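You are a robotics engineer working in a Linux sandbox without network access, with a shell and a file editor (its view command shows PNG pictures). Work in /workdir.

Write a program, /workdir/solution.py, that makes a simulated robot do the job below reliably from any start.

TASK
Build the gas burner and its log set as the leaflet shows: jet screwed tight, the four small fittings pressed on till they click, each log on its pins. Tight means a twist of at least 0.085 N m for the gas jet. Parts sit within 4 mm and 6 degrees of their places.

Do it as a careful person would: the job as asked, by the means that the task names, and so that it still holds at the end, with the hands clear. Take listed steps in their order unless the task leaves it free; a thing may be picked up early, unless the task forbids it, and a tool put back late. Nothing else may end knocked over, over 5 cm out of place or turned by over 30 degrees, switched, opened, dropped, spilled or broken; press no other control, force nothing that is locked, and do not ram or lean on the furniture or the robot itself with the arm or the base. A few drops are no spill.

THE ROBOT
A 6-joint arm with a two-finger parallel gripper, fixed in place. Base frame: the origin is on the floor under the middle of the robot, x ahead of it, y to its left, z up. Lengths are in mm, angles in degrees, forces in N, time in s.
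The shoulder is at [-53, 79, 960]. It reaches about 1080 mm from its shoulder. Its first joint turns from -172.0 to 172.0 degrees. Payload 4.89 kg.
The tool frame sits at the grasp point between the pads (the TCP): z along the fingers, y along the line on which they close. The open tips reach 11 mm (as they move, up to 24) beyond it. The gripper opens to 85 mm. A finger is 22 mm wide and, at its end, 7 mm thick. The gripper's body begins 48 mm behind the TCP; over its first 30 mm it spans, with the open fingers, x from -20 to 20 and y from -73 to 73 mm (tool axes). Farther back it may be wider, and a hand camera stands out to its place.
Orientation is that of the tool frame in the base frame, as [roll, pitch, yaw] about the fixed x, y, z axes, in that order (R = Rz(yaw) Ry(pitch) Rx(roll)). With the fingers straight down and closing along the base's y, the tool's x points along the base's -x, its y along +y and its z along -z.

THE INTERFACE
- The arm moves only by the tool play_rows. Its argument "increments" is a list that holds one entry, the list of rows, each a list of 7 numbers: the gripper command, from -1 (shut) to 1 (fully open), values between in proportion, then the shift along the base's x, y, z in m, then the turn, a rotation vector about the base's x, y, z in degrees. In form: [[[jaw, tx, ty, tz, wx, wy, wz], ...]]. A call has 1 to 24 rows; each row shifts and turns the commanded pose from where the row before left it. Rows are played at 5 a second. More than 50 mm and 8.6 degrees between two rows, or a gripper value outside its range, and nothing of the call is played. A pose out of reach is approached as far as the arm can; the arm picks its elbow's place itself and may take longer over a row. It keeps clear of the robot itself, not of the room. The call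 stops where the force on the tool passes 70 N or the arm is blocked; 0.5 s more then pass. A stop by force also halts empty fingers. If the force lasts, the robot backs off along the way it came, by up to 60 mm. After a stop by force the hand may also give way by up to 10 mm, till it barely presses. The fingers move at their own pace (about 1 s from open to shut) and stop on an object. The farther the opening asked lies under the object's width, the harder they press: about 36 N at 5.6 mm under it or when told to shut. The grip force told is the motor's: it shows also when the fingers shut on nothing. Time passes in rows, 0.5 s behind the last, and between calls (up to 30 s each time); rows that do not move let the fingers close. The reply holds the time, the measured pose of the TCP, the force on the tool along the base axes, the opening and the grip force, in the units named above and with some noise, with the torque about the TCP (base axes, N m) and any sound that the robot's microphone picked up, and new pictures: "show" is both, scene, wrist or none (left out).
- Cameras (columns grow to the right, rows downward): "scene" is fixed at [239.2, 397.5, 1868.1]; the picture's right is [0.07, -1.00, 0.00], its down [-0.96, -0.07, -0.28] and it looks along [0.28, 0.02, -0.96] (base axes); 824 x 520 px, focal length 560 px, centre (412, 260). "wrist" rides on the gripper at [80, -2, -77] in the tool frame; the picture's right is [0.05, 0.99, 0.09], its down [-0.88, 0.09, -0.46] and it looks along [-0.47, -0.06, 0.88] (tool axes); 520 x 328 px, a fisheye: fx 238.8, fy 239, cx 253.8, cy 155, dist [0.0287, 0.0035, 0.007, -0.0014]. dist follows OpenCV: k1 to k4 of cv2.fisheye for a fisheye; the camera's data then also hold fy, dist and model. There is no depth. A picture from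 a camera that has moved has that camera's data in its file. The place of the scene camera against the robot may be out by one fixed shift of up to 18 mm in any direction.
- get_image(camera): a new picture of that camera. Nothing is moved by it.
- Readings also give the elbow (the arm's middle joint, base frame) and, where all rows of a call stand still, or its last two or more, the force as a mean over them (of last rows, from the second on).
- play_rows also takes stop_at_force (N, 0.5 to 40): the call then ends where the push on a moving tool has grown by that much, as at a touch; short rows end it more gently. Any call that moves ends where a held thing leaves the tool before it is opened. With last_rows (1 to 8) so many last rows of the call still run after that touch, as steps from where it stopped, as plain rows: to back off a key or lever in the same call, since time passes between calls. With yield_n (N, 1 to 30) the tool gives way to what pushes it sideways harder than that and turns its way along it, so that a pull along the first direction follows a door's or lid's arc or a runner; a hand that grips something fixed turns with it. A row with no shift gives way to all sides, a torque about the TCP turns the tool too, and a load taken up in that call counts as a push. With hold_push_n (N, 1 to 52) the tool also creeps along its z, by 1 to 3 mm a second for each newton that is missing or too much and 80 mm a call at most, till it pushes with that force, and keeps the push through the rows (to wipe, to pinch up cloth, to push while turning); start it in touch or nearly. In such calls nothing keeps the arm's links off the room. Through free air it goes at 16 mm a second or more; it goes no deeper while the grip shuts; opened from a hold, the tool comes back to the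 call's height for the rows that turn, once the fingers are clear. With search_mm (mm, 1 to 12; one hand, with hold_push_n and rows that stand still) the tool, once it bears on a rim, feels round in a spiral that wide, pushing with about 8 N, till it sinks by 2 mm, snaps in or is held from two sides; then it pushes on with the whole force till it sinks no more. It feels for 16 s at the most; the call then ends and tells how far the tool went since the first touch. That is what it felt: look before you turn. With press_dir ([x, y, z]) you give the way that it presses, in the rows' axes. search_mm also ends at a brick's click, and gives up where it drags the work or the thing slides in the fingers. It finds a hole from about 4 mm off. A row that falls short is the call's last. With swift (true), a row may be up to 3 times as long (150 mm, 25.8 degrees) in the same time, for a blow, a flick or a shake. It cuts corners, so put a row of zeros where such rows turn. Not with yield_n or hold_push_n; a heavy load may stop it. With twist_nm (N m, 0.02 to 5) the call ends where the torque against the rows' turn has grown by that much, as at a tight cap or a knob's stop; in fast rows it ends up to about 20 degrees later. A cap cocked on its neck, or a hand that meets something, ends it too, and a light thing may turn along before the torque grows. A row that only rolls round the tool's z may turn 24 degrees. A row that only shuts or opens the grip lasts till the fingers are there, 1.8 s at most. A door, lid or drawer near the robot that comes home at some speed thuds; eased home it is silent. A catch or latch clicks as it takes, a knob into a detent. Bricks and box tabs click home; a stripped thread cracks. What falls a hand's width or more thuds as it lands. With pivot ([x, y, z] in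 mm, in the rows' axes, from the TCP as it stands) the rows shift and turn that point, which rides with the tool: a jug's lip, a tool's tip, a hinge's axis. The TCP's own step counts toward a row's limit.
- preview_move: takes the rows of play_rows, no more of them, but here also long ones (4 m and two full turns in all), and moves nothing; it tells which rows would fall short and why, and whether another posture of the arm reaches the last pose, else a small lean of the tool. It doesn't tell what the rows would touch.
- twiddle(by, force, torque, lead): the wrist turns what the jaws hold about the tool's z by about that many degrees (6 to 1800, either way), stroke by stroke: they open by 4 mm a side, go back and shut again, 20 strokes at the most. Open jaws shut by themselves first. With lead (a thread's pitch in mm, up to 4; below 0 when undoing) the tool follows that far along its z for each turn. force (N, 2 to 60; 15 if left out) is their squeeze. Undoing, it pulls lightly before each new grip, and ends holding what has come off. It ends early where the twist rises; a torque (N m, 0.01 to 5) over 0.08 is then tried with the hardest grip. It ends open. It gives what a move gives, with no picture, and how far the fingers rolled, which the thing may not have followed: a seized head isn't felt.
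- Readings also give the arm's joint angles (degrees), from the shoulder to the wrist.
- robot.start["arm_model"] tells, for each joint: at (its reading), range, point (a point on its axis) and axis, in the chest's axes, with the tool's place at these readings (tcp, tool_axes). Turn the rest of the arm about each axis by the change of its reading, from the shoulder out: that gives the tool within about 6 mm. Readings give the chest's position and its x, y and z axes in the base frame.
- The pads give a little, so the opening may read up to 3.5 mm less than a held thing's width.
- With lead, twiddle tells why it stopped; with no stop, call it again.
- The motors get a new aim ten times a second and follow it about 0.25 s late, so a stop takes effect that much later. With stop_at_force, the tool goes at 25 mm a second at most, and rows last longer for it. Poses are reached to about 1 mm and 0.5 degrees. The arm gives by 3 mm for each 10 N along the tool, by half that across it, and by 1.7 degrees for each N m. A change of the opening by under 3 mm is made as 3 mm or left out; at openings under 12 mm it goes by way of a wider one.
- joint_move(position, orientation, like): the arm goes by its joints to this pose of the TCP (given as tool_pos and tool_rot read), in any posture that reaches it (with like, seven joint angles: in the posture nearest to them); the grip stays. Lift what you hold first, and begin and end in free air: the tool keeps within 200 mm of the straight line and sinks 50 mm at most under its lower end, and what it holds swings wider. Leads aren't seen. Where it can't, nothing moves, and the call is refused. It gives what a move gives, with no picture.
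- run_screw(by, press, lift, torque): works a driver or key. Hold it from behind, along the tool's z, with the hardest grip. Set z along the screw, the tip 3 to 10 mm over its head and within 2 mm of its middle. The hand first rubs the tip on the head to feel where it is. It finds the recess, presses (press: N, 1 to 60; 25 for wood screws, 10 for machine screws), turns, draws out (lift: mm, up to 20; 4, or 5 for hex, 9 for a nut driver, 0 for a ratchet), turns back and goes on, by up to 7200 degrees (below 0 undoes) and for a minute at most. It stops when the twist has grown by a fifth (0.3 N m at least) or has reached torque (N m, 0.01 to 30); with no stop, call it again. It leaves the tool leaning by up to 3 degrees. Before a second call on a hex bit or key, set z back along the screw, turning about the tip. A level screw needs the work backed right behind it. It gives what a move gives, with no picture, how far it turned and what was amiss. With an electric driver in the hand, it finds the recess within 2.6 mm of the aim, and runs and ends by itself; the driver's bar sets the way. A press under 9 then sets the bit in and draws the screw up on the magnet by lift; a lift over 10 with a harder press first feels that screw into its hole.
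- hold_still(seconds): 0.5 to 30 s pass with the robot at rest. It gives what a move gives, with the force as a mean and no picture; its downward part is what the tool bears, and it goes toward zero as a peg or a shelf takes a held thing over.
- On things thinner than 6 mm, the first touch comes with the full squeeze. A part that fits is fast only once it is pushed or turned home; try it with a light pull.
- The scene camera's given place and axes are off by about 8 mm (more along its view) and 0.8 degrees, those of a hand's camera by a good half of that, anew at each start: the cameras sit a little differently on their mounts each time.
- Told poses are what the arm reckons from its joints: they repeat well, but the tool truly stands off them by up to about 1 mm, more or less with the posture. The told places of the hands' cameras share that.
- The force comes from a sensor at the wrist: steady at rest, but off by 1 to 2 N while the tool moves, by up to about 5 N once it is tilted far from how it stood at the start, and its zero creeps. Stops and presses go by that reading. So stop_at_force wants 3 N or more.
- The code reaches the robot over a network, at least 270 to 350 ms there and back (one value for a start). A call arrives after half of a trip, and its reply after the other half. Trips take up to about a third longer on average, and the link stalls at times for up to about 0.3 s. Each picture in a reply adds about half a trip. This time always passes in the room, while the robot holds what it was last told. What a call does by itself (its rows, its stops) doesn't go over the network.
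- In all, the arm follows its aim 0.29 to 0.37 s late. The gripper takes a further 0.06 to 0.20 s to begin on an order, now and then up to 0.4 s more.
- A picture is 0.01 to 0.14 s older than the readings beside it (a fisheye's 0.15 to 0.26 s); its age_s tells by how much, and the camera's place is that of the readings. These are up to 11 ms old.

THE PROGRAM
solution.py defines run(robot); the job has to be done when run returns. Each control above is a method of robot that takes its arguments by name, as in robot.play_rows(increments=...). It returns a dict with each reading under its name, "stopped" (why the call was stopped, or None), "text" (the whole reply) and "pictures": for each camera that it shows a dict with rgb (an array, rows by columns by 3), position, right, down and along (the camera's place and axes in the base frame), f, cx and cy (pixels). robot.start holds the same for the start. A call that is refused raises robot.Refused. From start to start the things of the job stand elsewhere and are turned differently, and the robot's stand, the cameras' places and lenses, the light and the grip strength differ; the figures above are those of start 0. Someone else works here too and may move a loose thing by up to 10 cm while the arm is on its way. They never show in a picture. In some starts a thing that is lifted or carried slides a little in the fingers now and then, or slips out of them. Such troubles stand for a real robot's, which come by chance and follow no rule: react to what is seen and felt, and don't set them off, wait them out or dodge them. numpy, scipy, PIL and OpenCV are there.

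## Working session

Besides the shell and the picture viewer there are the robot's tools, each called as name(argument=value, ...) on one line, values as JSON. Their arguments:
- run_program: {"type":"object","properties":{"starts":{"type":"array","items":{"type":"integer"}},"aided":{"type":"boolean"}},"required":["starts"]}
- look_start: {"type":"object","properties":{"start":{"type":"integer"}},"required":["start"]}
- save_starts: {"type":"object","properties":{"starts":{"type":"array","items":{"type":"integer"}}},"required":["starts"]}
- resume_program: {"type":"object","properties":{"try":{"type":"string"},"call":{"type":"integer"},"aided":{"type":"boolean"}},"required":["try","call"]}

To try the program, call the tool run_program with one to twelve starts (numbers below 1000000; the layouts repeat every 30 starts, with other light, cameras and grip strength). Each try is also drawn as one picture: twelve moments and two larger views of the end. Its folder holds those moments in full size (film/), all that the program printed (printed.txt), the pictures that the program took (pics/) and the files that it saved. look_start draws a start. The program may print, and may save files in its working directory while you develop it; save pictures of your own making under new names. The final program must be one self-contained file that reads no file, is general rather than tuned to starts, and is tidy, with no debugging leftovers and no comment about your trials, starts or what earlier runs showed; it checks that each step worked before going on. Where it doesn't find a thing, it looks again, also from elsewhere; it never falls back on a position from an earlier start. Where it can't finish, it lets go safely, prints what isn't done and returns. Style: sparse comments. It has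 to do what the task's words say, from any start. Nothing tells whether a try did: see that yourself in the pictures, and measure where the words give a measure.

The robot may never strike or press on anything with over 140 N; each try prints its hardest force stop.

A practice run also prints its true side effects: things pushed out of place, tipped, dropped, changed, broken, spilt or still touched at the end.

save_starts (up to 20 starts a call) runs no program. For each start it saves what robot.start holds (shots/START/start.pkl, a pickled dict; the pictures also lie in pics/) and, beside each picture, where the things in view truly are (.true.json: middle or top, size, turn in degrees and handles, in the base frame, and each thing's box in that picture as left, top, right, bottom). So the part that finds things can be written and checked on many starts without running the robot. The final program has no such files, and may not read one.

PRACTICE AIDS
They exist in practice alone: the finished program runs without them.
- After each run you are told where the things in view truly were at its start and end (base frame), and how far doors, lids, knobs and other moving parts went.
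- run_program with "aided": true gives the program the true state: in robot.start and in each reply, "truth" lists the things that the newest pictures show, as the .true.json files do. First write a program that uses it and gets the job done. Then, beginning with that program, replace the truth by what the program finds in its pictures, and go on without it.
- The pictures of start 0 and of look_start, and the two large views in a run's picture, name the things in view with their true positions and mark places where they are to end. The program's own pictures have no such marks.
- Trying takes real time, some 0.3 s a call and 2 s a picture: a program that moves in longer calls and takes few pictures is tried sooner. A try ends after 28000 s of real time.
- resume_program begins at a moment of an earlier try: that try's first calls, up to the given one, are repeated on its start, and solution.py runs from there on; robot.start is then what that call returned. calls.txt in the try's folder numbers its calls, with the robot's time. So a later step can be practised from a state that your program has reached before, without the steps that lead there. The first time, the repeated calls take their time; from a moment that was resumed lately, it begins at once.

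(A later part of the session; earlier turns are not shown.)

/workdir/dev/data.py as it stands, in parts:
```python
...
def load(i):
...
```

View /workdir/dev/v.png

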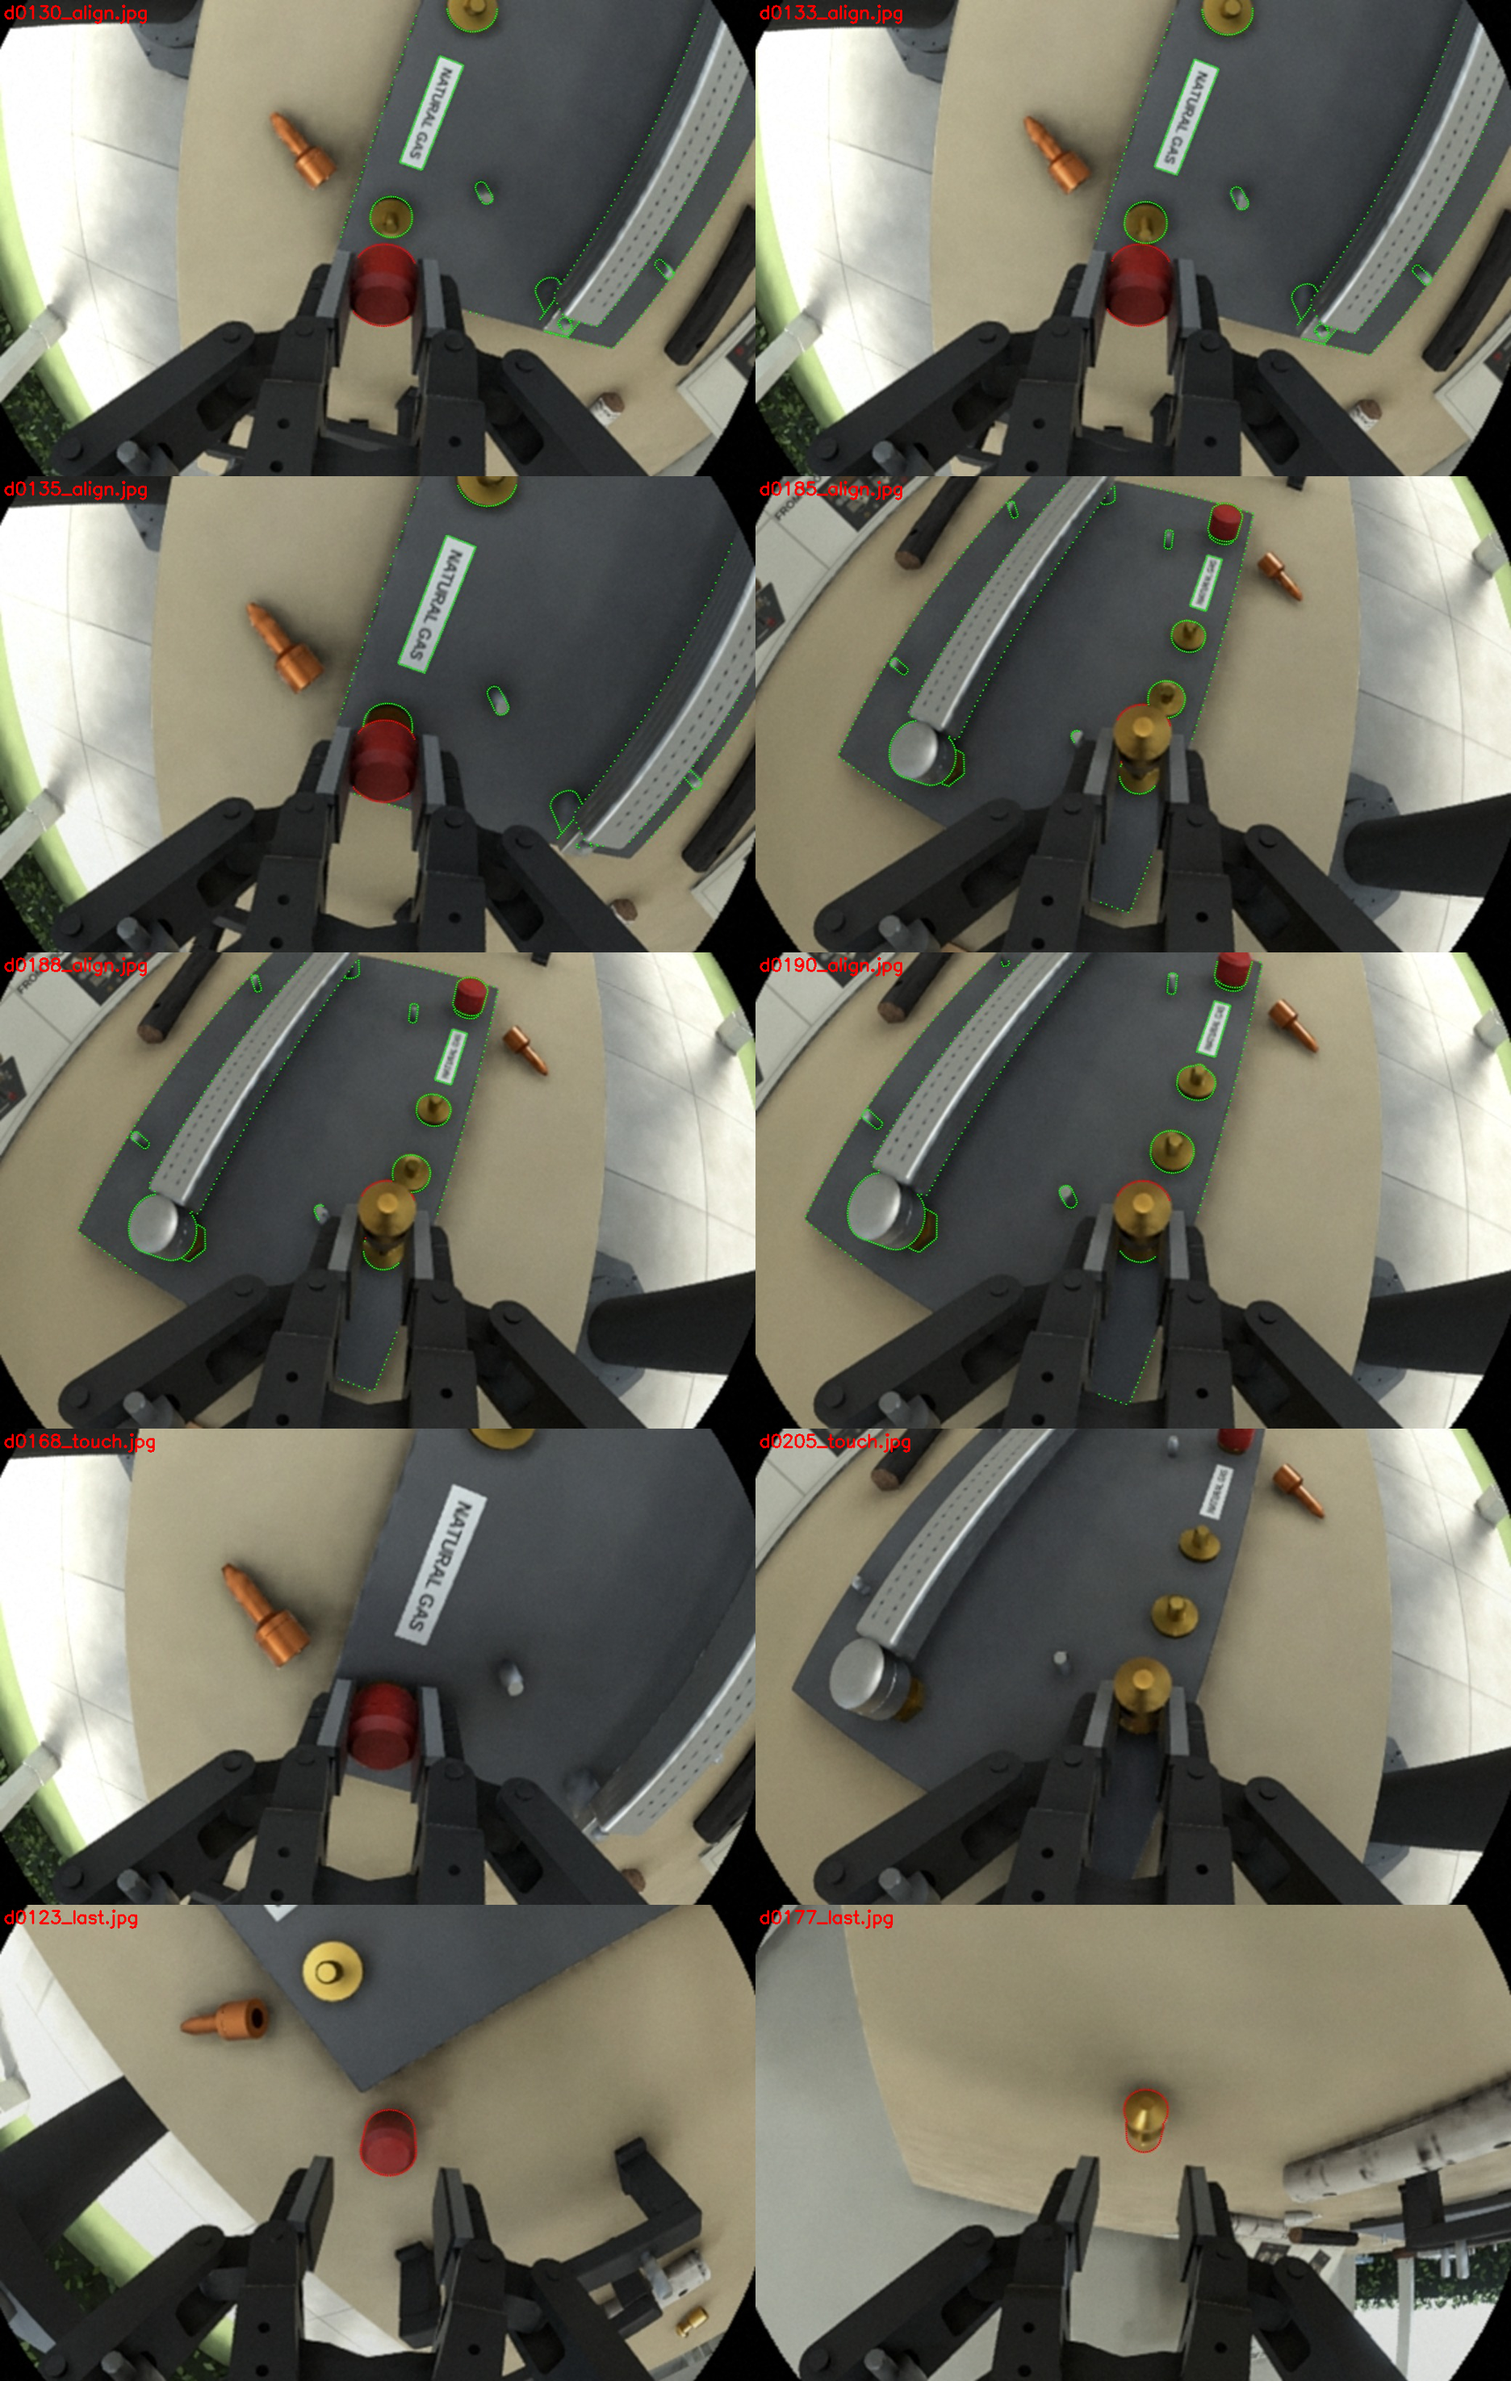

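```bash
cd /workdir; python3 - <<'E'
import pickle
L=pickle.load(open('runs/020_start0/log.pkl','rb'))
for n,name,k,r in L:
    if n in (149,157,158,167,169,170,171): print(n,name,r['text'][-330:].replace('\n',' | '), [t for t in r.get('truth',[]) if 'ign' in t['name']])
    if n in (168,173,205): print(n,[t for t in r.get('truth',[]) if 'ign' in t['name'] or 'hood' in t['name']])
print(set(sum([list(r.keys()) for _,_,_,r in L],[])))
E
```

```text
149 play_rows ce: [2.58, -1.16, 3.02] | ft_torque: [-0.02, -0.1, 0.02] | width: 23.7 | gripper_force: 35.7 | joint angles: [17.2, 28.2, 0.0, 112.9, 140.6, 89.3, 54.6] | elbow: [249.9, 66.0, 1335.1] | joints allow a turn about the tool's z of: [120.0, -230.0] | chest position: [0.1, 0.1, 959.9] | chest axes: [[1.0, 0.0, 0.0], [0.0, 1.0, 0.0], [0.0, 0.0, 1.0]] [{'name': 'igniter button', 'centre': [540.0, 292.0, 770.0], 'size': [24.0, 24.0, 21.0], 'yaw': -93.0, 'tilt': 1, 'foot_top_z': [759.0, 781.0]}]
157 play_rows  21.89] | ft_torque: [-0.03, 0.01, 0.01] | width: 23.7 | gripper_force: 36.0 | joint angles: [17.2, 28.4, 0.0, 112.9, 140.7, 89.3, 54.6] | elbow: [251.1, 66.0, 1334.1] | joints allow a turn about the tool's z of: [120.0, -230.0] | chest position: [-0.3, -0.1, 959.9] | chest axes: [[1.0, 0.0, 0.0004], [0.0, 1.0, 0.0003], [-0.0004, -0.0003, 1.0]] [{'name': 'igniter button', 'centre': [540.0, 292.0, 770.0], 'size': [24.0, 24.0, 21.0], 'yaw': -94.0, 'tilt': 0, 'foot_top_z': [759.0, 780.0]}]
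158 play_rows  22.19] | ft_torque: [-0.05, 0.06, 0.02] | width: 23.0 | gripper_force: 35.6 | joint angles: [17.2, 28.4, 0.0, 112.9, 140.8, 89.3, 54.6] | elbow: [251.1, 66.0, 1334.1] | joints allow a turn about the tool's z of: [120.0, -230.0] | chest position: [-0.3, -0.1, 959.9] | chest axes: [[1.0, 0.0, 0.0004], [0.0, 1.0, 0.0003], [-0.0004, -0.0003, 1.0]] [{'name': 'igniter button', 'centre': [540.0, 292.0, 770.0], 'size': [24.0, 24.0, 21.0], 'yaw': -95.0, 'tilt': 0, 'foot_top_z': [759.0, 780.0]}]
167 play_rows 28.35] | ft_torque: [-0.21, 0.14, -0.08] | width: 23.7 | gripper_force: 36.0 | joint angles: [17.2, 29.3, 0.0, 113.0, 141.8, 89.3, 54.6] | elbow: [256.0, 67.8, 1331.1] | joints allow a turn about the tool's z of: [120.0, -230.0] | chest position: [-0.4, -0.2, 959.9] | chest axes: [[1.0, 0.0, 0.0006], [0.0, 1.0, 0.0003], [-0.0006, -0.0003, 1.0]] [{'name': 'igniter button', 'centre': [540.0, 292.0, 770.0], 'size': [24.0, 24.0, 21.0], 'yaw': -100.0, 'tilt': 0, 'foot_top_z': [759.0, 780.0]}]
168 [{'name': 'pilot hood', 'centre': [882.0, 36.0, 747.0], 'size': [18.0, 18.0, 36.0], 'yaw': 69.0, 'tilt': 89, 'foot_top_z': [738.0, 756.0]}, {'name': 'igniter button', 'centre': [540.0, 292.0, 770.0], 'size': [24.0, 24.0, 21.0], 'yaw': -100.0, 'tilt': 0, 'foot_top_z': [759.0, 780.0]}]
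169 play_rows .6, -0.6, -0.5] | ft_torque: [-0.01, -0.06, 0.01] | width: 23.7 | gripper_force: 35.6 | joint angles: [17.1, 29.0, 0.0, 113.1, 141.5, 89.3, 54.6] | elbow: [254.7, 67.9, 1332.0] | joints allow a turn about the tool's z of: [120.0, -230.0] | chest position: [0.2, 0.1, 959.9] | chest axes: [[1.0, 0.0, -0.0001], [0.0, 1.0, 0.0], [0.0001, 0.0, 1.0]] [{'name': 'igniter button', 'centre': [539.0, 292.0, 770.0], 'size': [24.0, 24.0, 21.0], 'yaw': -100.0, 'tilt': 0, 'foot_top_z': [760.0, 781.0]}]
170 play_rows force: [0.88, -0.17, 0.74] | ft_torque: [0.0, 0.03, 0.01] | width: 33.9 | gripper_force: 0.0 | joint angles: [17.1, 29.1, 0.0, 113.1, 141.5, 89.3, 54.6] | elbow: [254.7, 67.9, 1332.0] | joints allow a turn about the tool's z of: [120.0, -230.0] | chest position: [0.1, 0.1, 959.9] | chest axes: [[1.0, 0.0, 0.0], [0.0, 1.0, 0.0], [0.0, 0.0, 1.0]] [{'name': 'igniter button', 'centre': [540.0, 291.0, 770.0], 'size': [24.0, 24.0, 21.0], 'yaw': -100.0, 'tilt': 0, 'foot_top_z': [759.0, 780.0]}]
171 play_rows _force: [-0.4, 0.0, 0.0] | ft_torque: [0.0, -0.04, -0.01] | width: 33.9 | gripper_force: 0.1 | joint angles: [17.1, 24.6, 0.0, 111.9, 135.8, 89.3, 54.6] | elbow: [227.0, 59.0, 1347.0] | joints allow a turn about the tool's z of: [120.0, -230.0] | chest position: [0.1, 0.1, 959.9] | chest axes: [[1.0, 0.0, 0.0], [0.0, 1.0, 0.0], [0.0, 0.0, 1.0]] [{'name': 'igniter button', 'centre': [540.0, 291.0, 770.0], 'size': [24.0, 24.0, 21.0], 'yaw': -100.0, 'tilt': 0, 'foot_top_z': [759.0, 780.0]}]
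173 [{'name': 'pilot hood', 'centre': [882.0, 36.0, 747.0], 'size': [18.0, 18.0, 36.0], 'yaw': 69.0, 'tilt': 89, 'foot_top_z': [738.0, 756.0]}, {'name': 'igniter button', 'centre': [540.0, 291.0, 770.0], 'size': [24.0, 24.0, 21.0], 'yaw': -100.0, 'tilt': 0, 'foot_top_z': [759.0, 780.0]}]
205 [{'name': 'pilot hood', 'centre': [420.0, 446.0, 777.0], 'size': [18.0, 18.0, 36.0], 'yaw': 139.0, 'tilt': 1, 'foot_top_z': [759.0, 796.0]}, {'name': 'igniter button', 'centre': [540.0, 291.0, 770.0], 'size': [24.0, 24.0, 21.0], 'yaw': -100.0, 'tilt': 0, 'foot_top_z': [759.0, 780.0]}]
{'time_s', "joints allow a turn about the tool's z of", 'chest position', 'chest axes', 'stopped', 'tool_rot', 'gripper_force', 'joint angles', 'mean force', 'ft_torque', 'tool_pos', 'ft_force', 'width', 'truth', 'text', 'elbow', 'taken'}
```

```bash
cd /workdir; ls; ls dev dev/src runs; wc -l dev/src/*.py; cat dev/build.sh; cat dev/dbg.py; cat dev/ecommon.py
```

```text
__pycache__
dev
pics
runs
shots
solution.py
start0
dev:
a.out
b.out
build.sh
cache
crop.py
data.py
dbg.py
e1.py
e2.py
ecommon.py
ex1.py
ex2.py
ex3.py
ex4.py
fit.py
geo.py
lib0.py
m0.png
m1.png
m2.png
m3.png
m34.png
m4.png
m_bar.py
m_big.py
m_pan.py
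m_pan2.py
m_small.py
mj.py
mont.py
offl.py
pan0.pkl
reach.py
sol.py
src
t.out
t.png
t.py
t2.py
t_find.py
t_pan.py
t_plan.py
tail.py
tr.py
v.png
v1.png
view.py

dev/src:
01_geometry.py
02_models.py
03_vision.py
04_finding.py
05_arm.py
06_grasps.py
07_bench.py
08_hands.py

runs:
002_start1
004_start5
005_start0
006_start0
007_start0
008_start0
009_start0
009_start11
009_start9
010_start1
010_start10
010_start12
010_start13
010_start14
010_start2
010_start3
010_start4
010_start5
010_start6
010_start7
010_start8
011_start15
011_start16
011_start17
011_start18
011_start19
011_start20
011_start21
011_start22
011_start23
011_start24
011_start25
011_start26
012_start27
012_start28
012_start29
013_start0
014_start0
015_start0
016_start0
017_start0
018_start0
019_start0
020_start0
   86 dev/src/01_geometry.py
  173 dev/src/02_models.py
  219 dev/src/03_vision.py
  216 dev/src/04_finding.py
  200 dev/src/05_arm.py
  117 dev/src/06_grasps.py
  152 dev/src/07_bench.py
  156 dev/src/08_hands.py
 1319 total
#!/bin/bash
# usage: build.sh [tail.py [state.pkl]] ; build.sh final
cd /workdir
if [ "$1" = final ]; then cat dev/src/*.py | grep -v '#DBG$' > solution.py; exit; fi
cat dev/src/*.py dev/dbg.py > dev/sol.py
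cp dev/sol.py solution.py
if [ -n "$2" ]; then python3 -c "import base64,zlib;print('STATE = pickle.loads(zlib.decompress(base64.b64decode(%r)))'%base64.b64encode(zlib.compress(open('$2','rb').read())))" >> solution.py; else echo "STATE = None" >> solution.py; fi
[ -n "$1" ] && cat $1 >> solution.py
python3 -m py_compile solution.py


# ---------------------------------------------------------------- development only
import pickle, base64, time, zlib
np.set_printoptions(precision=2, suppress=True, linewidth=200)
DBG = dict(truth={}, calls=0, t=0, n=0, log=[], t0=time.process_time())


def note(*a):
    print(f"[{DBG['calls']} {DBG['t']:.0f}s cpu{time.process_time() - DBG['t0']:.0f}]", *[f'{x:.2f}' if isinstance(x, (float, np.floating)) else x for x in a], flush=True)


def off(thing):
    ts = DBG['truth'].get(thing.name)
    if not ts:
        return str(thing.middle().round(1))
    t = min(ts, key=lambda t: norm(thing.middle() - t['centre']))
    return f"off {(thing.middle() - t['centre']).round(1)} yaw {t['yaw']} tilt {t['tilt']}"


class Spy:
    def __init__(self, robot):
        self._r, self.Refused, self.start = robot, robot.Refused, robot.start
        self._eat(robot.start)

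    def _eat(self, r):
        fresh = {}
        for t in r.get('truth', []):
            if 'centre' in t:
                fresh.setdefault(t['name'], []).append(t)
        for n, ts in fresh.items():
            old = [o for o in DBG['truth'].get(n, []) if n in ('birch log', 'grate bar') and all(norm(np.array(o['centre']) - t['centre']) > 20 for t in ts)]
            DBG['truth'][n] = ts + old[:1]
        DBG['t'] = r.get('time_s', DBG['t'])

    def __getattr__(self, name):
        def call(**k):
            r = getattr(self._r, name)(**k)
            DBG['calls'] += 1
            self._eat(r)
            extra = {x: r[x] for x in r if x not in ('stopped', 'text', 'time_s', 'tool_pos', 'tool_rot', 'ft_force', 'ft_torque', 'width', 'gripper_force', 'joint angles', 'elbow', 'pictures', 'truth', 'chest position', 'chest axes', 'mean force', "joints allow a turn about the tool's z of")}
            if name != 'get_image' and (r.get('stopped') or extra or name != 'play_rows'):
                note('   >', name, r.get('stopped'), extra, r['ft_force'], r['width'])
            DBG['log'].append((DBG['calls'], name, k, {x: r[x] for x in r if x != 'pictures'}))
            return r
        return call


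def draw(view, items, name, fx=2, crop=None):
    im = cv2.resize(view.rgb[:, :, ::-1], None, fx=fx, fy=fx, interpolation=cv2.INTER_CUBIC)
    for k, (shape, T) in enumerate(items):
        _, uv, _, _ = outline(view, shape, T, [i for j, i in enumerate(items) if j != k])
        for u in (uv + 0.5) * fx - 0.5:
            cv2.circle(im, (int(round(u[0] * 4)), int(round(u[1] * 4))), 2, ((0, 0, 255), (0, 255, 0), (255, 0, 255))[min(k, 2)], -1, cv2.LINE_AA, 2)
    cv2.imwrite(f"d{DBG['calls']:04d}_{name.replace(' ', '_')}.jpg", im, [cv2.IMWRITE_JPEG_QUALITY, 92])


def snapshot(job, tag=''):
    ix = lambda t: None if t is None else job.things.index(t)
    s = dict(things=[(t.name, t.T) for t in job.things], mounted=[ix(t) for t in job.mounted], load=ix(job.load), held=job.held,
             mount=job.arm.mount, opening=job.arm.opening, camera=job.arm.camera, table=job.table.__dict__, palette=job.palette.__dict__, calls=DBG['calls'],
             truth=DBG['truth'], tool=job.arm.T, width=job.arm.width, scene={k: v for k, v in job.robot.start['pictures']['scene'].items() if k != 'rgb'})
    pickle.dump(s, open(f"s{DBG['calls']:04d}.pkl", 'wb'))
    pickle.dump(DBG['log'], open('log.pkl', 'wb'))
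    note('snapshot', tag)


def restore(job, s):
    job.things = [Thing(n, T) for n, T in s['things']]
    job.pan, job.mounted = job.things[0], [job.things[i] for i in s['mounted']]
    job.load, job.held = None if s['load'] is None else job.things[s['load']], s['held']
    job.arm.mount, job.arm.opening, job.arm.camera = s['mount'], s['opening'], s['camera']
    job.table, job.palette = Table.__new__(Table), Palette.__new__(Palette)
    job.table.__dict__, job.palette.__dict__ = s['table'], s['palette']
    job.robot.start.setdefault('pictures', {})['scene'] = dict(s['scene'], rgb=np.zeros((8, 8, 3), np.uint8))
    DBG['calls'], DBG['truth'] = s['calls'], s['truth']


def carry(job, place, hover=40):
    thing = min((t for t in job.things if t.name == place.name and t not in job.mounted), key=lambda t: norm(t.middle() - job.pan.middle()))
    for _ in range(5):
        job.locate(thing)
        found = plan(job.room(), thing, job.seats(place), job.ways(thing, place), HANDY[thing.name in LIES] + 2)
        if not found:
            job.fetch(thing, place)
            continue
        note('plan', thing.name, found.cost, posture(found.grasp.T).round(), posture(found.seat @ inverse(thing.T) @ found.grasp.T).round())
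        if job.grip(thing, found.grasp):
            break
    job.go(shifted(found.seat, hover * UP) @ inverse(job.held))
    job.align(place, hover)
    job.arm.trim(shifted(job.nearest_seat(place), (place.entry + 3) * UP) @ inverse(job.held))
    job.align(place, place.entry + 3)
    snapshot(job)
    return thing


def creep(job, place, n, limit, step=1):
    arm = job.arm
    for k in range(n):
        arm.play([[0, 0, -step, 0, 0, 0]] + [np.zeros(6)] * 2)
        note(job.height(place), arm.force, arm.torque, arm.width)
        if arm.force[2] > limit: break
    draw(arm.look(), [], 'touch', 2)
```

```bash
cd /workdir; cat dev/src/01_geometry.py dev/src/02_models.py dev/src/03_vision.py
```

```text
"""Builds the gas log burner: jet, burner bar, four fittings, two grate bars, five logs.

Lengths are in mm and angles in degrees; a pose is a 4 x 4 matrix in the base frame.
"""
import itertools
from collections import namedtuple
from functools import lru_cache

import cv2
import numpy as np
from scipy.spatial import ConvexHull
from scipy.spatial.transform import Rotation

norm = np.linalg.norm
UP = np.array([0.0, 0.0, 1.0])


class Trouble(Exception):
    """A step did not work."""


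# ---------------------------------------------------------------- poses

def unit(v):
    v = np.asarray(v, float)
    return v / np.maximum(norm(v, axis=-1, keepdims=True), 1e-12)


def turn(vector):
    return cv2.Rodrigues(np.radians(np.asarray(vector, float)))[0]


def turn_vector(R):
    return Rotation.from_matrix(R).as_rotvec(degrees=True)


def rx(a):
    return turn((a, 0, 0))


def ry(a):
    return turn((0, a, 0))


def rz(a):
    return turn((0, 0, a))


def pose(p=(0, 0, 0), R=np.eye(3)):
    T = np.eye(4)
    T[:3, :3], T[:3, 3] = R, p
    return T


def inverse(T):
    return pose(-T[:3, :3].T @ T[:3, 3], T[:3, :3].T)


def apply(T, points):
    return np.asarray(points, float) @ T[:3, :3].T + T[:3, 3]


def twist(x):
    return pose(x[:3], turn(x[3:6]))


def shifted(T, d):
    return pose(T[:3, 3] + d, T[:3, :3])


def bearing(v):
    return np.degrees(np.arctan2(v[1], v[0]))


def heading(a):
    return rz(a)[:, 0]


def angle_between(a, b):
    return np.degrees(np.arccos(np.clip(unit(a) @ unit(b), -1, 1)))


def wrap(a, period=360):
    return (a + period / 2) % period - period / 2


# ---------------------------------------------------------------- shapes of the kit

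class Solid:
    """A convex piece of one material; trust tells how exact its outline is."""

    def __init__(self, tone, points, trust=1.0):
        self.tone, self.points, self.trust = tone, np.array(points, float), trust
        hull = ConvexHull(self.points)
        self.faces = self.points[hull.simplices]
        distinct = np.unique(np.round(hull.equations, 4), axis=0, return_index=True)[1]
        self.planes = hull.equations[distinct]
        self.box = np.array([self.points.min(0), self.points.max(0)])
        self.middle = self.box.mean(0)
        self.radius = norm(self.points - self.middle, axis=1).max()


class Shape:
    def __init__(self, *solids):
        self.solids, self.bulk = solids, [s for s in solids if s.tone != 'hole']
        self.points = np.vstack([s.points for s in self.bulk])
        self.box = np.array([self.points.min(0), self.points.max(0)])
        self.middle = self.box.mean(0)
        self.radius = norm(self.points - self.middle, axis=1).max()
        self.boxes = np.array([s.box for s in self.bulk])
        self.tone, self._skin = solids[0].tone, None

    def holds(self, points):
        return np.any([(points @ s.planes[:, :3].T + s.planes[:, 3]).max(-1) < 0 for s in self.bulk], axis=0)

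    def skin(self):
        """Points all over the surface."""
        if self._skin is None:
            step = 3.0 if self.radius < 200 else 8.0
            points = []
            for a, b, c in np.vstack([s.faces for s in self.bulk]):
                n = int(max(norm(a - b), norm(b - c), norm(c - a)) / step) + 1
                i, j = np.nonzero(np.add.outer(np.arange(n + 1), np.arange(n + 1)) <= n)
                points.append(a + np.outer(i / n, b - a) + np.outer(j / n, c - a))
            points = np.vstack(points)
            self._skin = points[np.unique(np.floor(points / step), axis=0, return_index=True)[1]]
        return self._skin


def block(tone, xs, ys, zs):
    return Solid(tone, list(itertools.product(xs, ys, zs)))


def bevelled(tone, xs, ys, zs, bevel, trust=1.0):
    points = np.array(list(itertools.product(xs, ys, zs)))
    inward = bevel * np.sign(points.mean(0) - points)
    return Solid(tone, np.vstack([points + inward * (1 - axis) for axis in np.eye(3)]), trust)


def lathe(tone, profile, at=(0, 0), sides=24):
    angles = (np.arange(sides) + 0.5) * 2 * np.pi / sides
    return Solid(tone, [(at[0] + r * np.cos(a), at[1] + r * np.sin(a), z)
                        for r, z in profile for a in angles])


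def rod(tone, r, low, high, at=(0, 0), sides=24):
    return lathe(tone, [(r, low), (r, high)], at, sides)


def log_shape(tone, half, r, axis, top, hole, pins=()):
    angles = np.arange(32) * np.pi / 16
    body = Solid(tone, [(x, r * np.cos(a), np.clip(axis + min(r, 21.4) * np.sin(a), 0, top))
                        for x in (-half, half) for a in angles], 0.1)
    holes = [rod('hole', 3.75, top - 1, top + 0.1, (x, 0)) for x in (-hole, hole)]
    return Shape(body, *holes, *[rod('pin', 2.8, top, top + 15, (x, 0), 12) for x in pins])


def grate_shape():
    solids = [block('iron', (-76.6, 76.6), (-8.7, 8.7), (45.5, 55))]
    for s in (-1, 1):
        solids += [block('iron', (s * 59.3, s * 76.7), (-8.5, 8.5), (5.6, 45.5)),
                   block('iron', (s * 59.3, s * 76.7), (-15.6, 15.6), (0, 5.6)),
                   rod('pin', 3.0, 55, 77.5, (s * 45, 0), 12)]
    return Shape(*solids)


def bar_shape():
    ports = [rod('hole', 0.85, 22.1, 22.25, (x, y), 8) for x in range(-99, 100, 6) for y in (-4.5, 4.5)]
    return Shape(bevelled('shine', (-107.5, 112.9), (-12.7, 12.7), (4.2, 22.2), 1.2, 0.3),
                 lathe('shine', [(14.5, 0), (14.5, 20.4), (10, 22.2)], (-122, 0)),
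                 block('steel', (112.9, 130.8), (-8.9, 8.9), (4, 12)),
                 rod('hole', 3.7, 11.5, 12.1, (122, 0)), *ports)


DECK = 16.0
SPINE = 17.5
STUDS = {'pilot hood': -85, 'spark electrode': -40, 'flame sensor': 5, 'igniter button': 110}
STUD_ROW = -86.4


def pan_shape():
    solids = [bevelled('pan', (-154.8, 154.8), (-107.25, 107.25), (4, DECK), 1),
              block('pan', (-90, 90), (-50, 50), (0, 4)),
              block('label', (29.9, 82.1), (-92, -80.8), (DECK, DECK + 0.3)),
              rod('brass', 12, DECK, 22.2, (-122, SPINE), 6),
              rod('brass', 3.4, 22.2, 30, (-122, SPINE), 12),
              rod('pin', 7.9, DECK, 38, (122, SPINE)),
              rod('pin', 2.8, 38, 50, (122, SPINE), 12)]
    for x in STUDS.values():
        solids += [rod('brass', 10.4, DECK, 20.2, (x, STUD_ROW)),
                   rod('brass', 3, 20.2, 30, (x, STUD_ROW), 12)]
    for x, y in itertools.product((-80, 80), (-68, 68)):
        solids.append(rod('pin', 2.8, DECK, 30, (x, SPINE + y), 12))
    return Shape(*solids)


SHAPES = {
    'burner pan': pan_shape(),
    'leaflet': Shape(Solid('paper', [(x, y, z) for x in (-210, 210)
                                     for y, z in ((0, 0), (135, 265), (138, 263), (4, 0))]),
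                     block('card', (-210, 210), (4, 193), (0, 3))),
    'wooden rest': Shape(block('wood', (-62, 62), (-8, 8), (0, 6)),
                         *[block('wood', (s * 62, s * 78), (-25, 25), (0, 8)) for s in (-1, 1)]),
    'gas jet': Shape(rod('brass', 10.3, 0, 12.2, sides=6),
                     lathe('brass', [(6, 12.2), (6, 16), (2.8, 19)])),
    'burner bar': bar_shape(),
    'pilot hood': Shape(lathe('brass', [(8.3, 0), (8.3, 15.3), (5, 19.2)]),
                        rod('brass', 4.9, 19.2, 27.8),
                        lathe('brass', [(8.8, 27.8), (8.8, 30.4), (2.5, 36)])),
    'spark electrode': Shape(lathe('white', [(8.4, 0), (8.4, 18), (5.4, 28.6)]),
                             rod('pin', 1.1, 28.6, 40, sides=8)),
    'flame sensor': Shape(lathe('copper', [(8.3, 0), (8.3, 14.7), (4.2, 17.7)]),
                          lathe('copper', [(4.2, 17.7), (4.2, 36), (1.8, 44)])),
    'igniter button': Shape(lathe('red', [(11.8, 0), (11.8, 18.2), (9.3, 21.2)])),
    'grate bar': grate_shape(),
    'oak log': log_shape('oak', 139.7, 23, 14.6, 34.2, 80, (-100, 0, 100)),
    'ash log': log_shape('ash', 114.8, 20, 15, 34.2, 80, (-58, 0, 58)),
    'birch log': log_shape('white', 74.6, 14.3, 10.8, 24.2, 49.7),
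    'charred log': log_shape('iron', 69.8, 14.4, 10.8, 24.2, 45),
}


class Thing:
    def __init__(self, name, T):
        self.name, self.shape, self.T = name, SHAPES[name], T

    def middle(self):
        return apply(self.T, self.shape.middle)

    def spin(self, angle):
        self.T = pose(self.middle(), rz(angle)) @ pose(-self.middle()) @ self.T


# ---------------------------------------------------------------- shape of the hand

def tip_reach(width):
    """How far the fingertips reach beyond the TCP."""
    return np.sqrt(57.5 ** 2 - (width / 2 - 5.6) ** 2) - 33


@lru_cache(None)
def hand_boxes(width):
    """Low and high corners of the boxes that fill the hand: four for the fingertips, the camera's last."""
    z, h = tip_reach(width), width / 2
    boxes = []
    for half, inner, outer, back, front in ((11, h, h + 7.5, z - 38, z), (9, h + 7.5, h + 12.5, z - 38, z - 6),
                                            (14, h + 1, h + 32, z - 62, z - 38),
                                            (20, min(h + 1, 8), max(h + 32, 68), -88, z - 62)):
        boxes += [((-half, s * inner, back), (half, s * outer, front)) for s in (-1, 1)]
    boxes += [((-20, -45, -106), (20, 45, -62)), ((-40, -40, -290), (40, 40, -104)),
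              ((-60, -21, -125), (-20, 21, -85)), ((40, -20, -132), (102, 20, -82))]
    return np.sort(np.array(boxes, float), axis=1)


@lru_cache(None)
def hand_shape(width):
    return Shape(*[block('hand', *(box + [[-0.8], [0.8]]).T) for box in hand_boxes(width)[:-1]])


# ---------------------------------------------------------------- pictures and outline fitting

class View:
    """A picture, its camera, and the hand as it stood when it was taken."""

    def __init__(self, picture, tool=None, width=85):
        self.rgb = picture['rgb']
        U, _, Vt = np.linalg.svd(np.array([picture['right'], picture['down'], picture['along']]).T)
        self.told = self.T = pose(picture['position'], U @ Vt)
        self.f = np.array([picture['f'], picture.get('fy', picture['f'])])
        self.c = np.array([picture['cx'], picture['cy']])
        self.k = picture['dist'] if picture.get('model') == 'fisheye' else None
        self.tool = tool
        self.hand = [] if tool is None else [(hand_shape(round(width)), tool)]
        r, g, b = cv2.split(self.rgb.astype(np.float32))
        self.channels = cv2.GaussianBlur(np.dstack([(r + g + b) / 3, 1.2 * (r - g), (r + g) / 2 - b]),
                                         (0, 0), 0.5)
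        r, g, b = cv2.split(np.log(cv2.GaussianBlur(self.rgb.astype(np.float32), (0, 0), 0.7) + 12))
        self.shades = np.dstack([(r + g + b) / 3, r - g, g - b])
        self.chances, self.covers = {}, {}

    def again(self, mount):
        """The same picture, with a better value for the camera's error."""
        self.T, self.covers = self.told @ mount, {}
        return self

    def bulge(self, angle):
        a = angle * angle
        return 1 + a * (self.k[0] + a * (self.k[1] + a * (self.k[2] + a * self.k[3])))

    def pixels(self, local):
        if self.k is None:
            return local[..., :2] / np.maximum(local[..., 2:], 1e-3) * self.f + self.c
        r = np.hypot(local[..., 0], local[..., 1]) + 1e-9
        angle = np.minimum(np.arctan2(r, local[..., 2]), 1.5)
        return local[..., :2] * (angle * self.bulge(angle) / r)[..., None] * self.f + self.c

    def project(self, points):
        return self.pixels(apply(inverse(self.T), points))

    def rays(self, uv):
        m = (np.asarray(uv, float) - self.c) / self.f
        if self.k is None:
            return unit(np.concatenate([m, np.ones_like(m[..., :1])], -1)) @ self.T[:3, :3].T
        r = angle = norm(m, axis=-1, keepdims=True) + 1e-9
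        for _ in range(6):
            angle = r / self.bulge(angle)
        return np.concatenate([m * np.sin(angle) / r, np.cos(angle)], -1) @ self.T[:3, :3].T

    def inside(self, uv, margin=5):
        rows, cols = self.rgb.shape[:2]
        ok = (uv >= margin).all(-1) & (uv[..., 0] < cols - 1 - margin) & (uv[..., 1] < rows - 1 - margin)
        if self.k is not None:
            ok &= norm(uv - (cols / 2, rows / 2), axis=-1) < 0.52 * cols
        return ok

    def mask(self, scene=()):
        """One where neither the hand nor the scene is in the picture, at half size."""
        if not self.covers:
            rows, cols = self.rgb.shape[:2]
            uv = np.dstack(np.meshgrid(np.arange(0, cols, 2), np.arange(0, rows, 2)))
            self.covers = {'frame': self.inside(uv, 3), 'rays': self.rays(uv).reshape(-1, 3) @ self.T[:3, :3]}
        free = self.covers['frame'].copy()
        for shape, T in (*self.hand, *scene):
            key = shape, T.tobytes()
            if key not in self.covers:
                self.covers[key] = cast([(shape, inverse(self.T) @ T)], np.zeros(3), self.covers['rays']) < 0
            free &= self.covers[key].reshape(free.shape)
        return np.float32(free)

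    def shades_at(self, points):
        uv = self.project(points)
        return sample(self.shades, uv[None])[0][sample(self.mask(), uv[None] / 2)[0] > 0.99]


def sample(image, uv, mode=cv2.INTER_LINEAR):
    uv = np.asarray(uv, np.float32)
    return cv2.remap(image, uv[..., 0], uv[..., 1], mode, borderMode=cv2.BORDER_REPLICATE)


def passes(rays, centre, radius):
    along = rays @ centre
    return (centre @ centre - along ** 2 < radius ** 2) & (along > -radius)


def cast(scene, origin, rays):
    """Index of the first solid that each ray meets, or -1."""
    nearest, first, k = np.full(len(rays), np.inf), np.full(len(rays), -1), 0
    for shape, T in scene:
        o = (origin - T[:3, 3]) @ T[:3, :3]
        near = np.nonzero(passes(rays, apply(T, shape.middle) - origin, shape.radius))[0]
        d = rays[near] @ T[:3, :3]
        for solid in shape.solids:
            close = passes(d, solid.middle - o, solid.radius) if len(near) else near
            if close.any():
                i, slope = near[close], d[close] @ solid.planes[:, :3].T
                t = -(solid.planes[:, :3] @ o + solid.planes[:, 3]) / np.where(slope == 0, 1e-9, slope)
                enter = np.where(slope < 0, t, -np.inf).max(1)
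                leave = np.where(slope >= 0, t, np.inf).min(1)
                hit = (enter < leave) & (enter > 0) & (enter < nearest[i])
                nearest[i[hit]], first[i[hit]] = enter[hit], k
            k += 1
    return first


def outline(view, shape, T, others=()):
    """Visible outline of a shape: points in its own frame, their pixels, outward normals and solids."""
    eye = apply(inverse(T), view.T[:3, 3])
    rows = [np.zeros((0, 7))]
    for k, solid in enumerate(shape.solids):
        if solid.radius * view.f[0] < 1.9 * norm(solid.middle - eye):
            continue
        d = unit(solid.points - eye)
        ahead = unit(d.mean(0))
        if (d @ ahead).min() < 0.05:
            continue
        side = unit(np.cross(ahead, (0.3, 0.5, 0.81)))
        flat = np.c_[d @ side, d @ np.cross(ahead, side)] / (d @ ahead)[:, None]
        i = cv2.convexHull(np.float32(flat * 1000), returnPoints=False)[:, 0]
        j = np.roll(i, -1)
        length = norm(d[i] - d[j], axis=1) * view.f[0] + 1e-9
        ends = np.r_[0, np.cumsum(length)]
        step = 1.5 if ends[-1] < 300 else 4.0
        at = np.arange(step / 2, ends[-1], step)
        e = np.searchsorted(ends, at, side='right') - 1
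        a, b = solid.points[i[e]], solid.points[j[e]]
        t = (at - ends[e]) / length[e]
        wa, wb = (1 - t) * norm(b - eye, axis=1), t * norm(a - eye, axis=1)
        out = unit(np.cross(a - eye, b - eye))
        out *= -np.sign(out @ ahead)[:, None]
        rows.append(np.c_[a + (b - a) * (wb / (wa + wb))[:, None], out, np.full(len(e), k)])
    rows = np.vstack(rows)
    points, out, origin = apply(T, rows[:, :3]), rows[:, 3:6] @ T[:3, :3].T, view.T[:3, 3]
    uv, rays = view.project(points), unit(points - origin)
    scene = [(shape, T), *others, *view.hand]
    tones = np.array([s.tone for part, _ in scene for s in part.solids] + ['table'])
    inner = cast(scene, origin, unit(rays - out * 0.5 / view.f[0]))
    outer = cast(scene, origin, unit(rays + out / view.f[0]))
    ok = view.inside(uv) & (inner == rows[:, 6]) & (tones[inner] != tones[outer]) & (tones[outer] != 'hand')
    normals = unit(view.project(points + 0.1 * out) - uv)
    return rows[ok, :3], uv[ok], normals[ok], [shape.solids[k] for k in inner[ok]]


def find_edges(view, uv, normals, hole, reach):
    """Offset along each normal of the likeliest edge, and its contrast."""
    steps = np.arange(-reach - 1.5, reach + 1.6, 0.5)
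    profile = sample(view.channels, uv[:, None] + normals[:, None] * steps[:, None], cv2.INTER_CUBIC)
    change = profile[:, 3:] - profile[:, :-3]
    contrast = norm(change, axis=2)
    contrast[hole] = np.maximum(change[hole, :, 0], 0) * 60 / (profile[hole, :, 0].max(1, keepdims=True) + 10)
    at = (steps[3:] + steps[:-3]) / 2
    mid = contrast[:, 1:-1]
    worth = mid * (mid >= contrast[:, :-2]) * (mid > contrast[:, 2:]) * np.exp(-0.6 * (at[1:-1] / reach) ** 2)
    row, j = np.arange(len(uv)), worth.argmax(1) + 1
    a, b, c = contrast[row, j - 1], contrast[row, j], contrast[row, j + 1]
    found = worth.max(1) > 0
    offset = at[j] + 0.25 * (a - c) / np.minimum(a - 2 * b + c, -1e-6)
    return np.where(found, offset, reach), np.where(found, b, 0)


def fit_outline(place, spread, shape, views, others=(), reaches=(5, 3, 2, 1.5)):
    """Adjusts parameters x until the shape's outline lies on the edges in the pictures.

    place(x, view) gives the camera's and the shape's pose; spread tells how far x may stray from zero.
    Returns x and the share of the outline that lies on an edge.
    """
    spread = np.array(spread, float)
    x, agree = np.zeros(len(spread)), 0.0
    for reach in reaches:
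        marks = []
        for view in views:
            view.T, T = place(x, view)
            points, uv, normals, solids = outline(view, shape, T, others)
            if len(points):
                offset, contrast = find_edges(view, uv, normals, np.array([s.tone == 'hole' for s in solids]), reach)
                marks.append((view, points, uv + normals * offset[:, None], normals,
                              np.clip((contrast - 4) / 25, 0, 1), [s.trust for s in solids]))
        if not marks:
            return x, 0.0

        def misses(y):
            out = []
            for view, points, target, normals, *_ in marks:
                camera, T = place(y, view)
                out.append(((view.pixels(apply(inverse(camera) @ T, points)) - target) * normals).sum(1))
            return np.concatenate(out)

        weight, trust = [np.concatenate([m[k] for m in marks]) for k in (4, 5)]
        miss = misses(x)
        slope = np.array([misses(x + 0.01 * e) - miss for e in np.eye(len(x))]).T / 0.01
        step = np.zeros(len(x))
        for scale in np.geomspace(reach / 2, max(0.35, reach / 6), 8):
            w = weight * trust ** min(1, 2 / reach) / (1 + ((miss + slope @ step) / scale) ** 2)
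            step = -np.linalg.solve(slope.T @ (slope * w[:, None]) + np.diag(spread ** -2),
                                    slope.T @ (w * miss) + x / spread ** 2)
        x = x + step
        agree = np.mean((abs(miss + slope @ step) < 0.8) & (weight > 0.15))
    return x, agree


def fit_pose(shape, T, views, spread, others=(), axes=np.eye(3), reaches=(5, 3, 2, 1.5), about=None):
    """Refines a pose; spread limits its shifts and turns along the given axes."""
    frame = pose(apply(T, shape.middle) if about is None else about, axes)
    local = inverse(frame) @ T
    x, agree = fit_outline(lambda y, view: (view.T, frame @ twist(y) @ local),
                           spread, shape, views, others, reaches)
    return frame @ twist(x) @ local, agree


def calibrate(pan, views, mount, others=(), reaches=(9, 7, 5, 4, 3, 2, 1.5, 1.5)):
    """Finds the pan's pose together with the error of the hand camera's told place."""
    def place(x, view):
        return view.told @ mount @ twist(x[4:]), pan @ pose(x[:3], rz(x[3]))

    x, agree = fit_outline(place, [20, 20, 20, 5, 4, 4, 7, 0.6, 0.6, 0.6],
                           SHAPES['burner pan'], views, others, reaches)
    return pan @ pose(x[:3], rz(x[3])), mount @ twist(x[4:]), agree
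```

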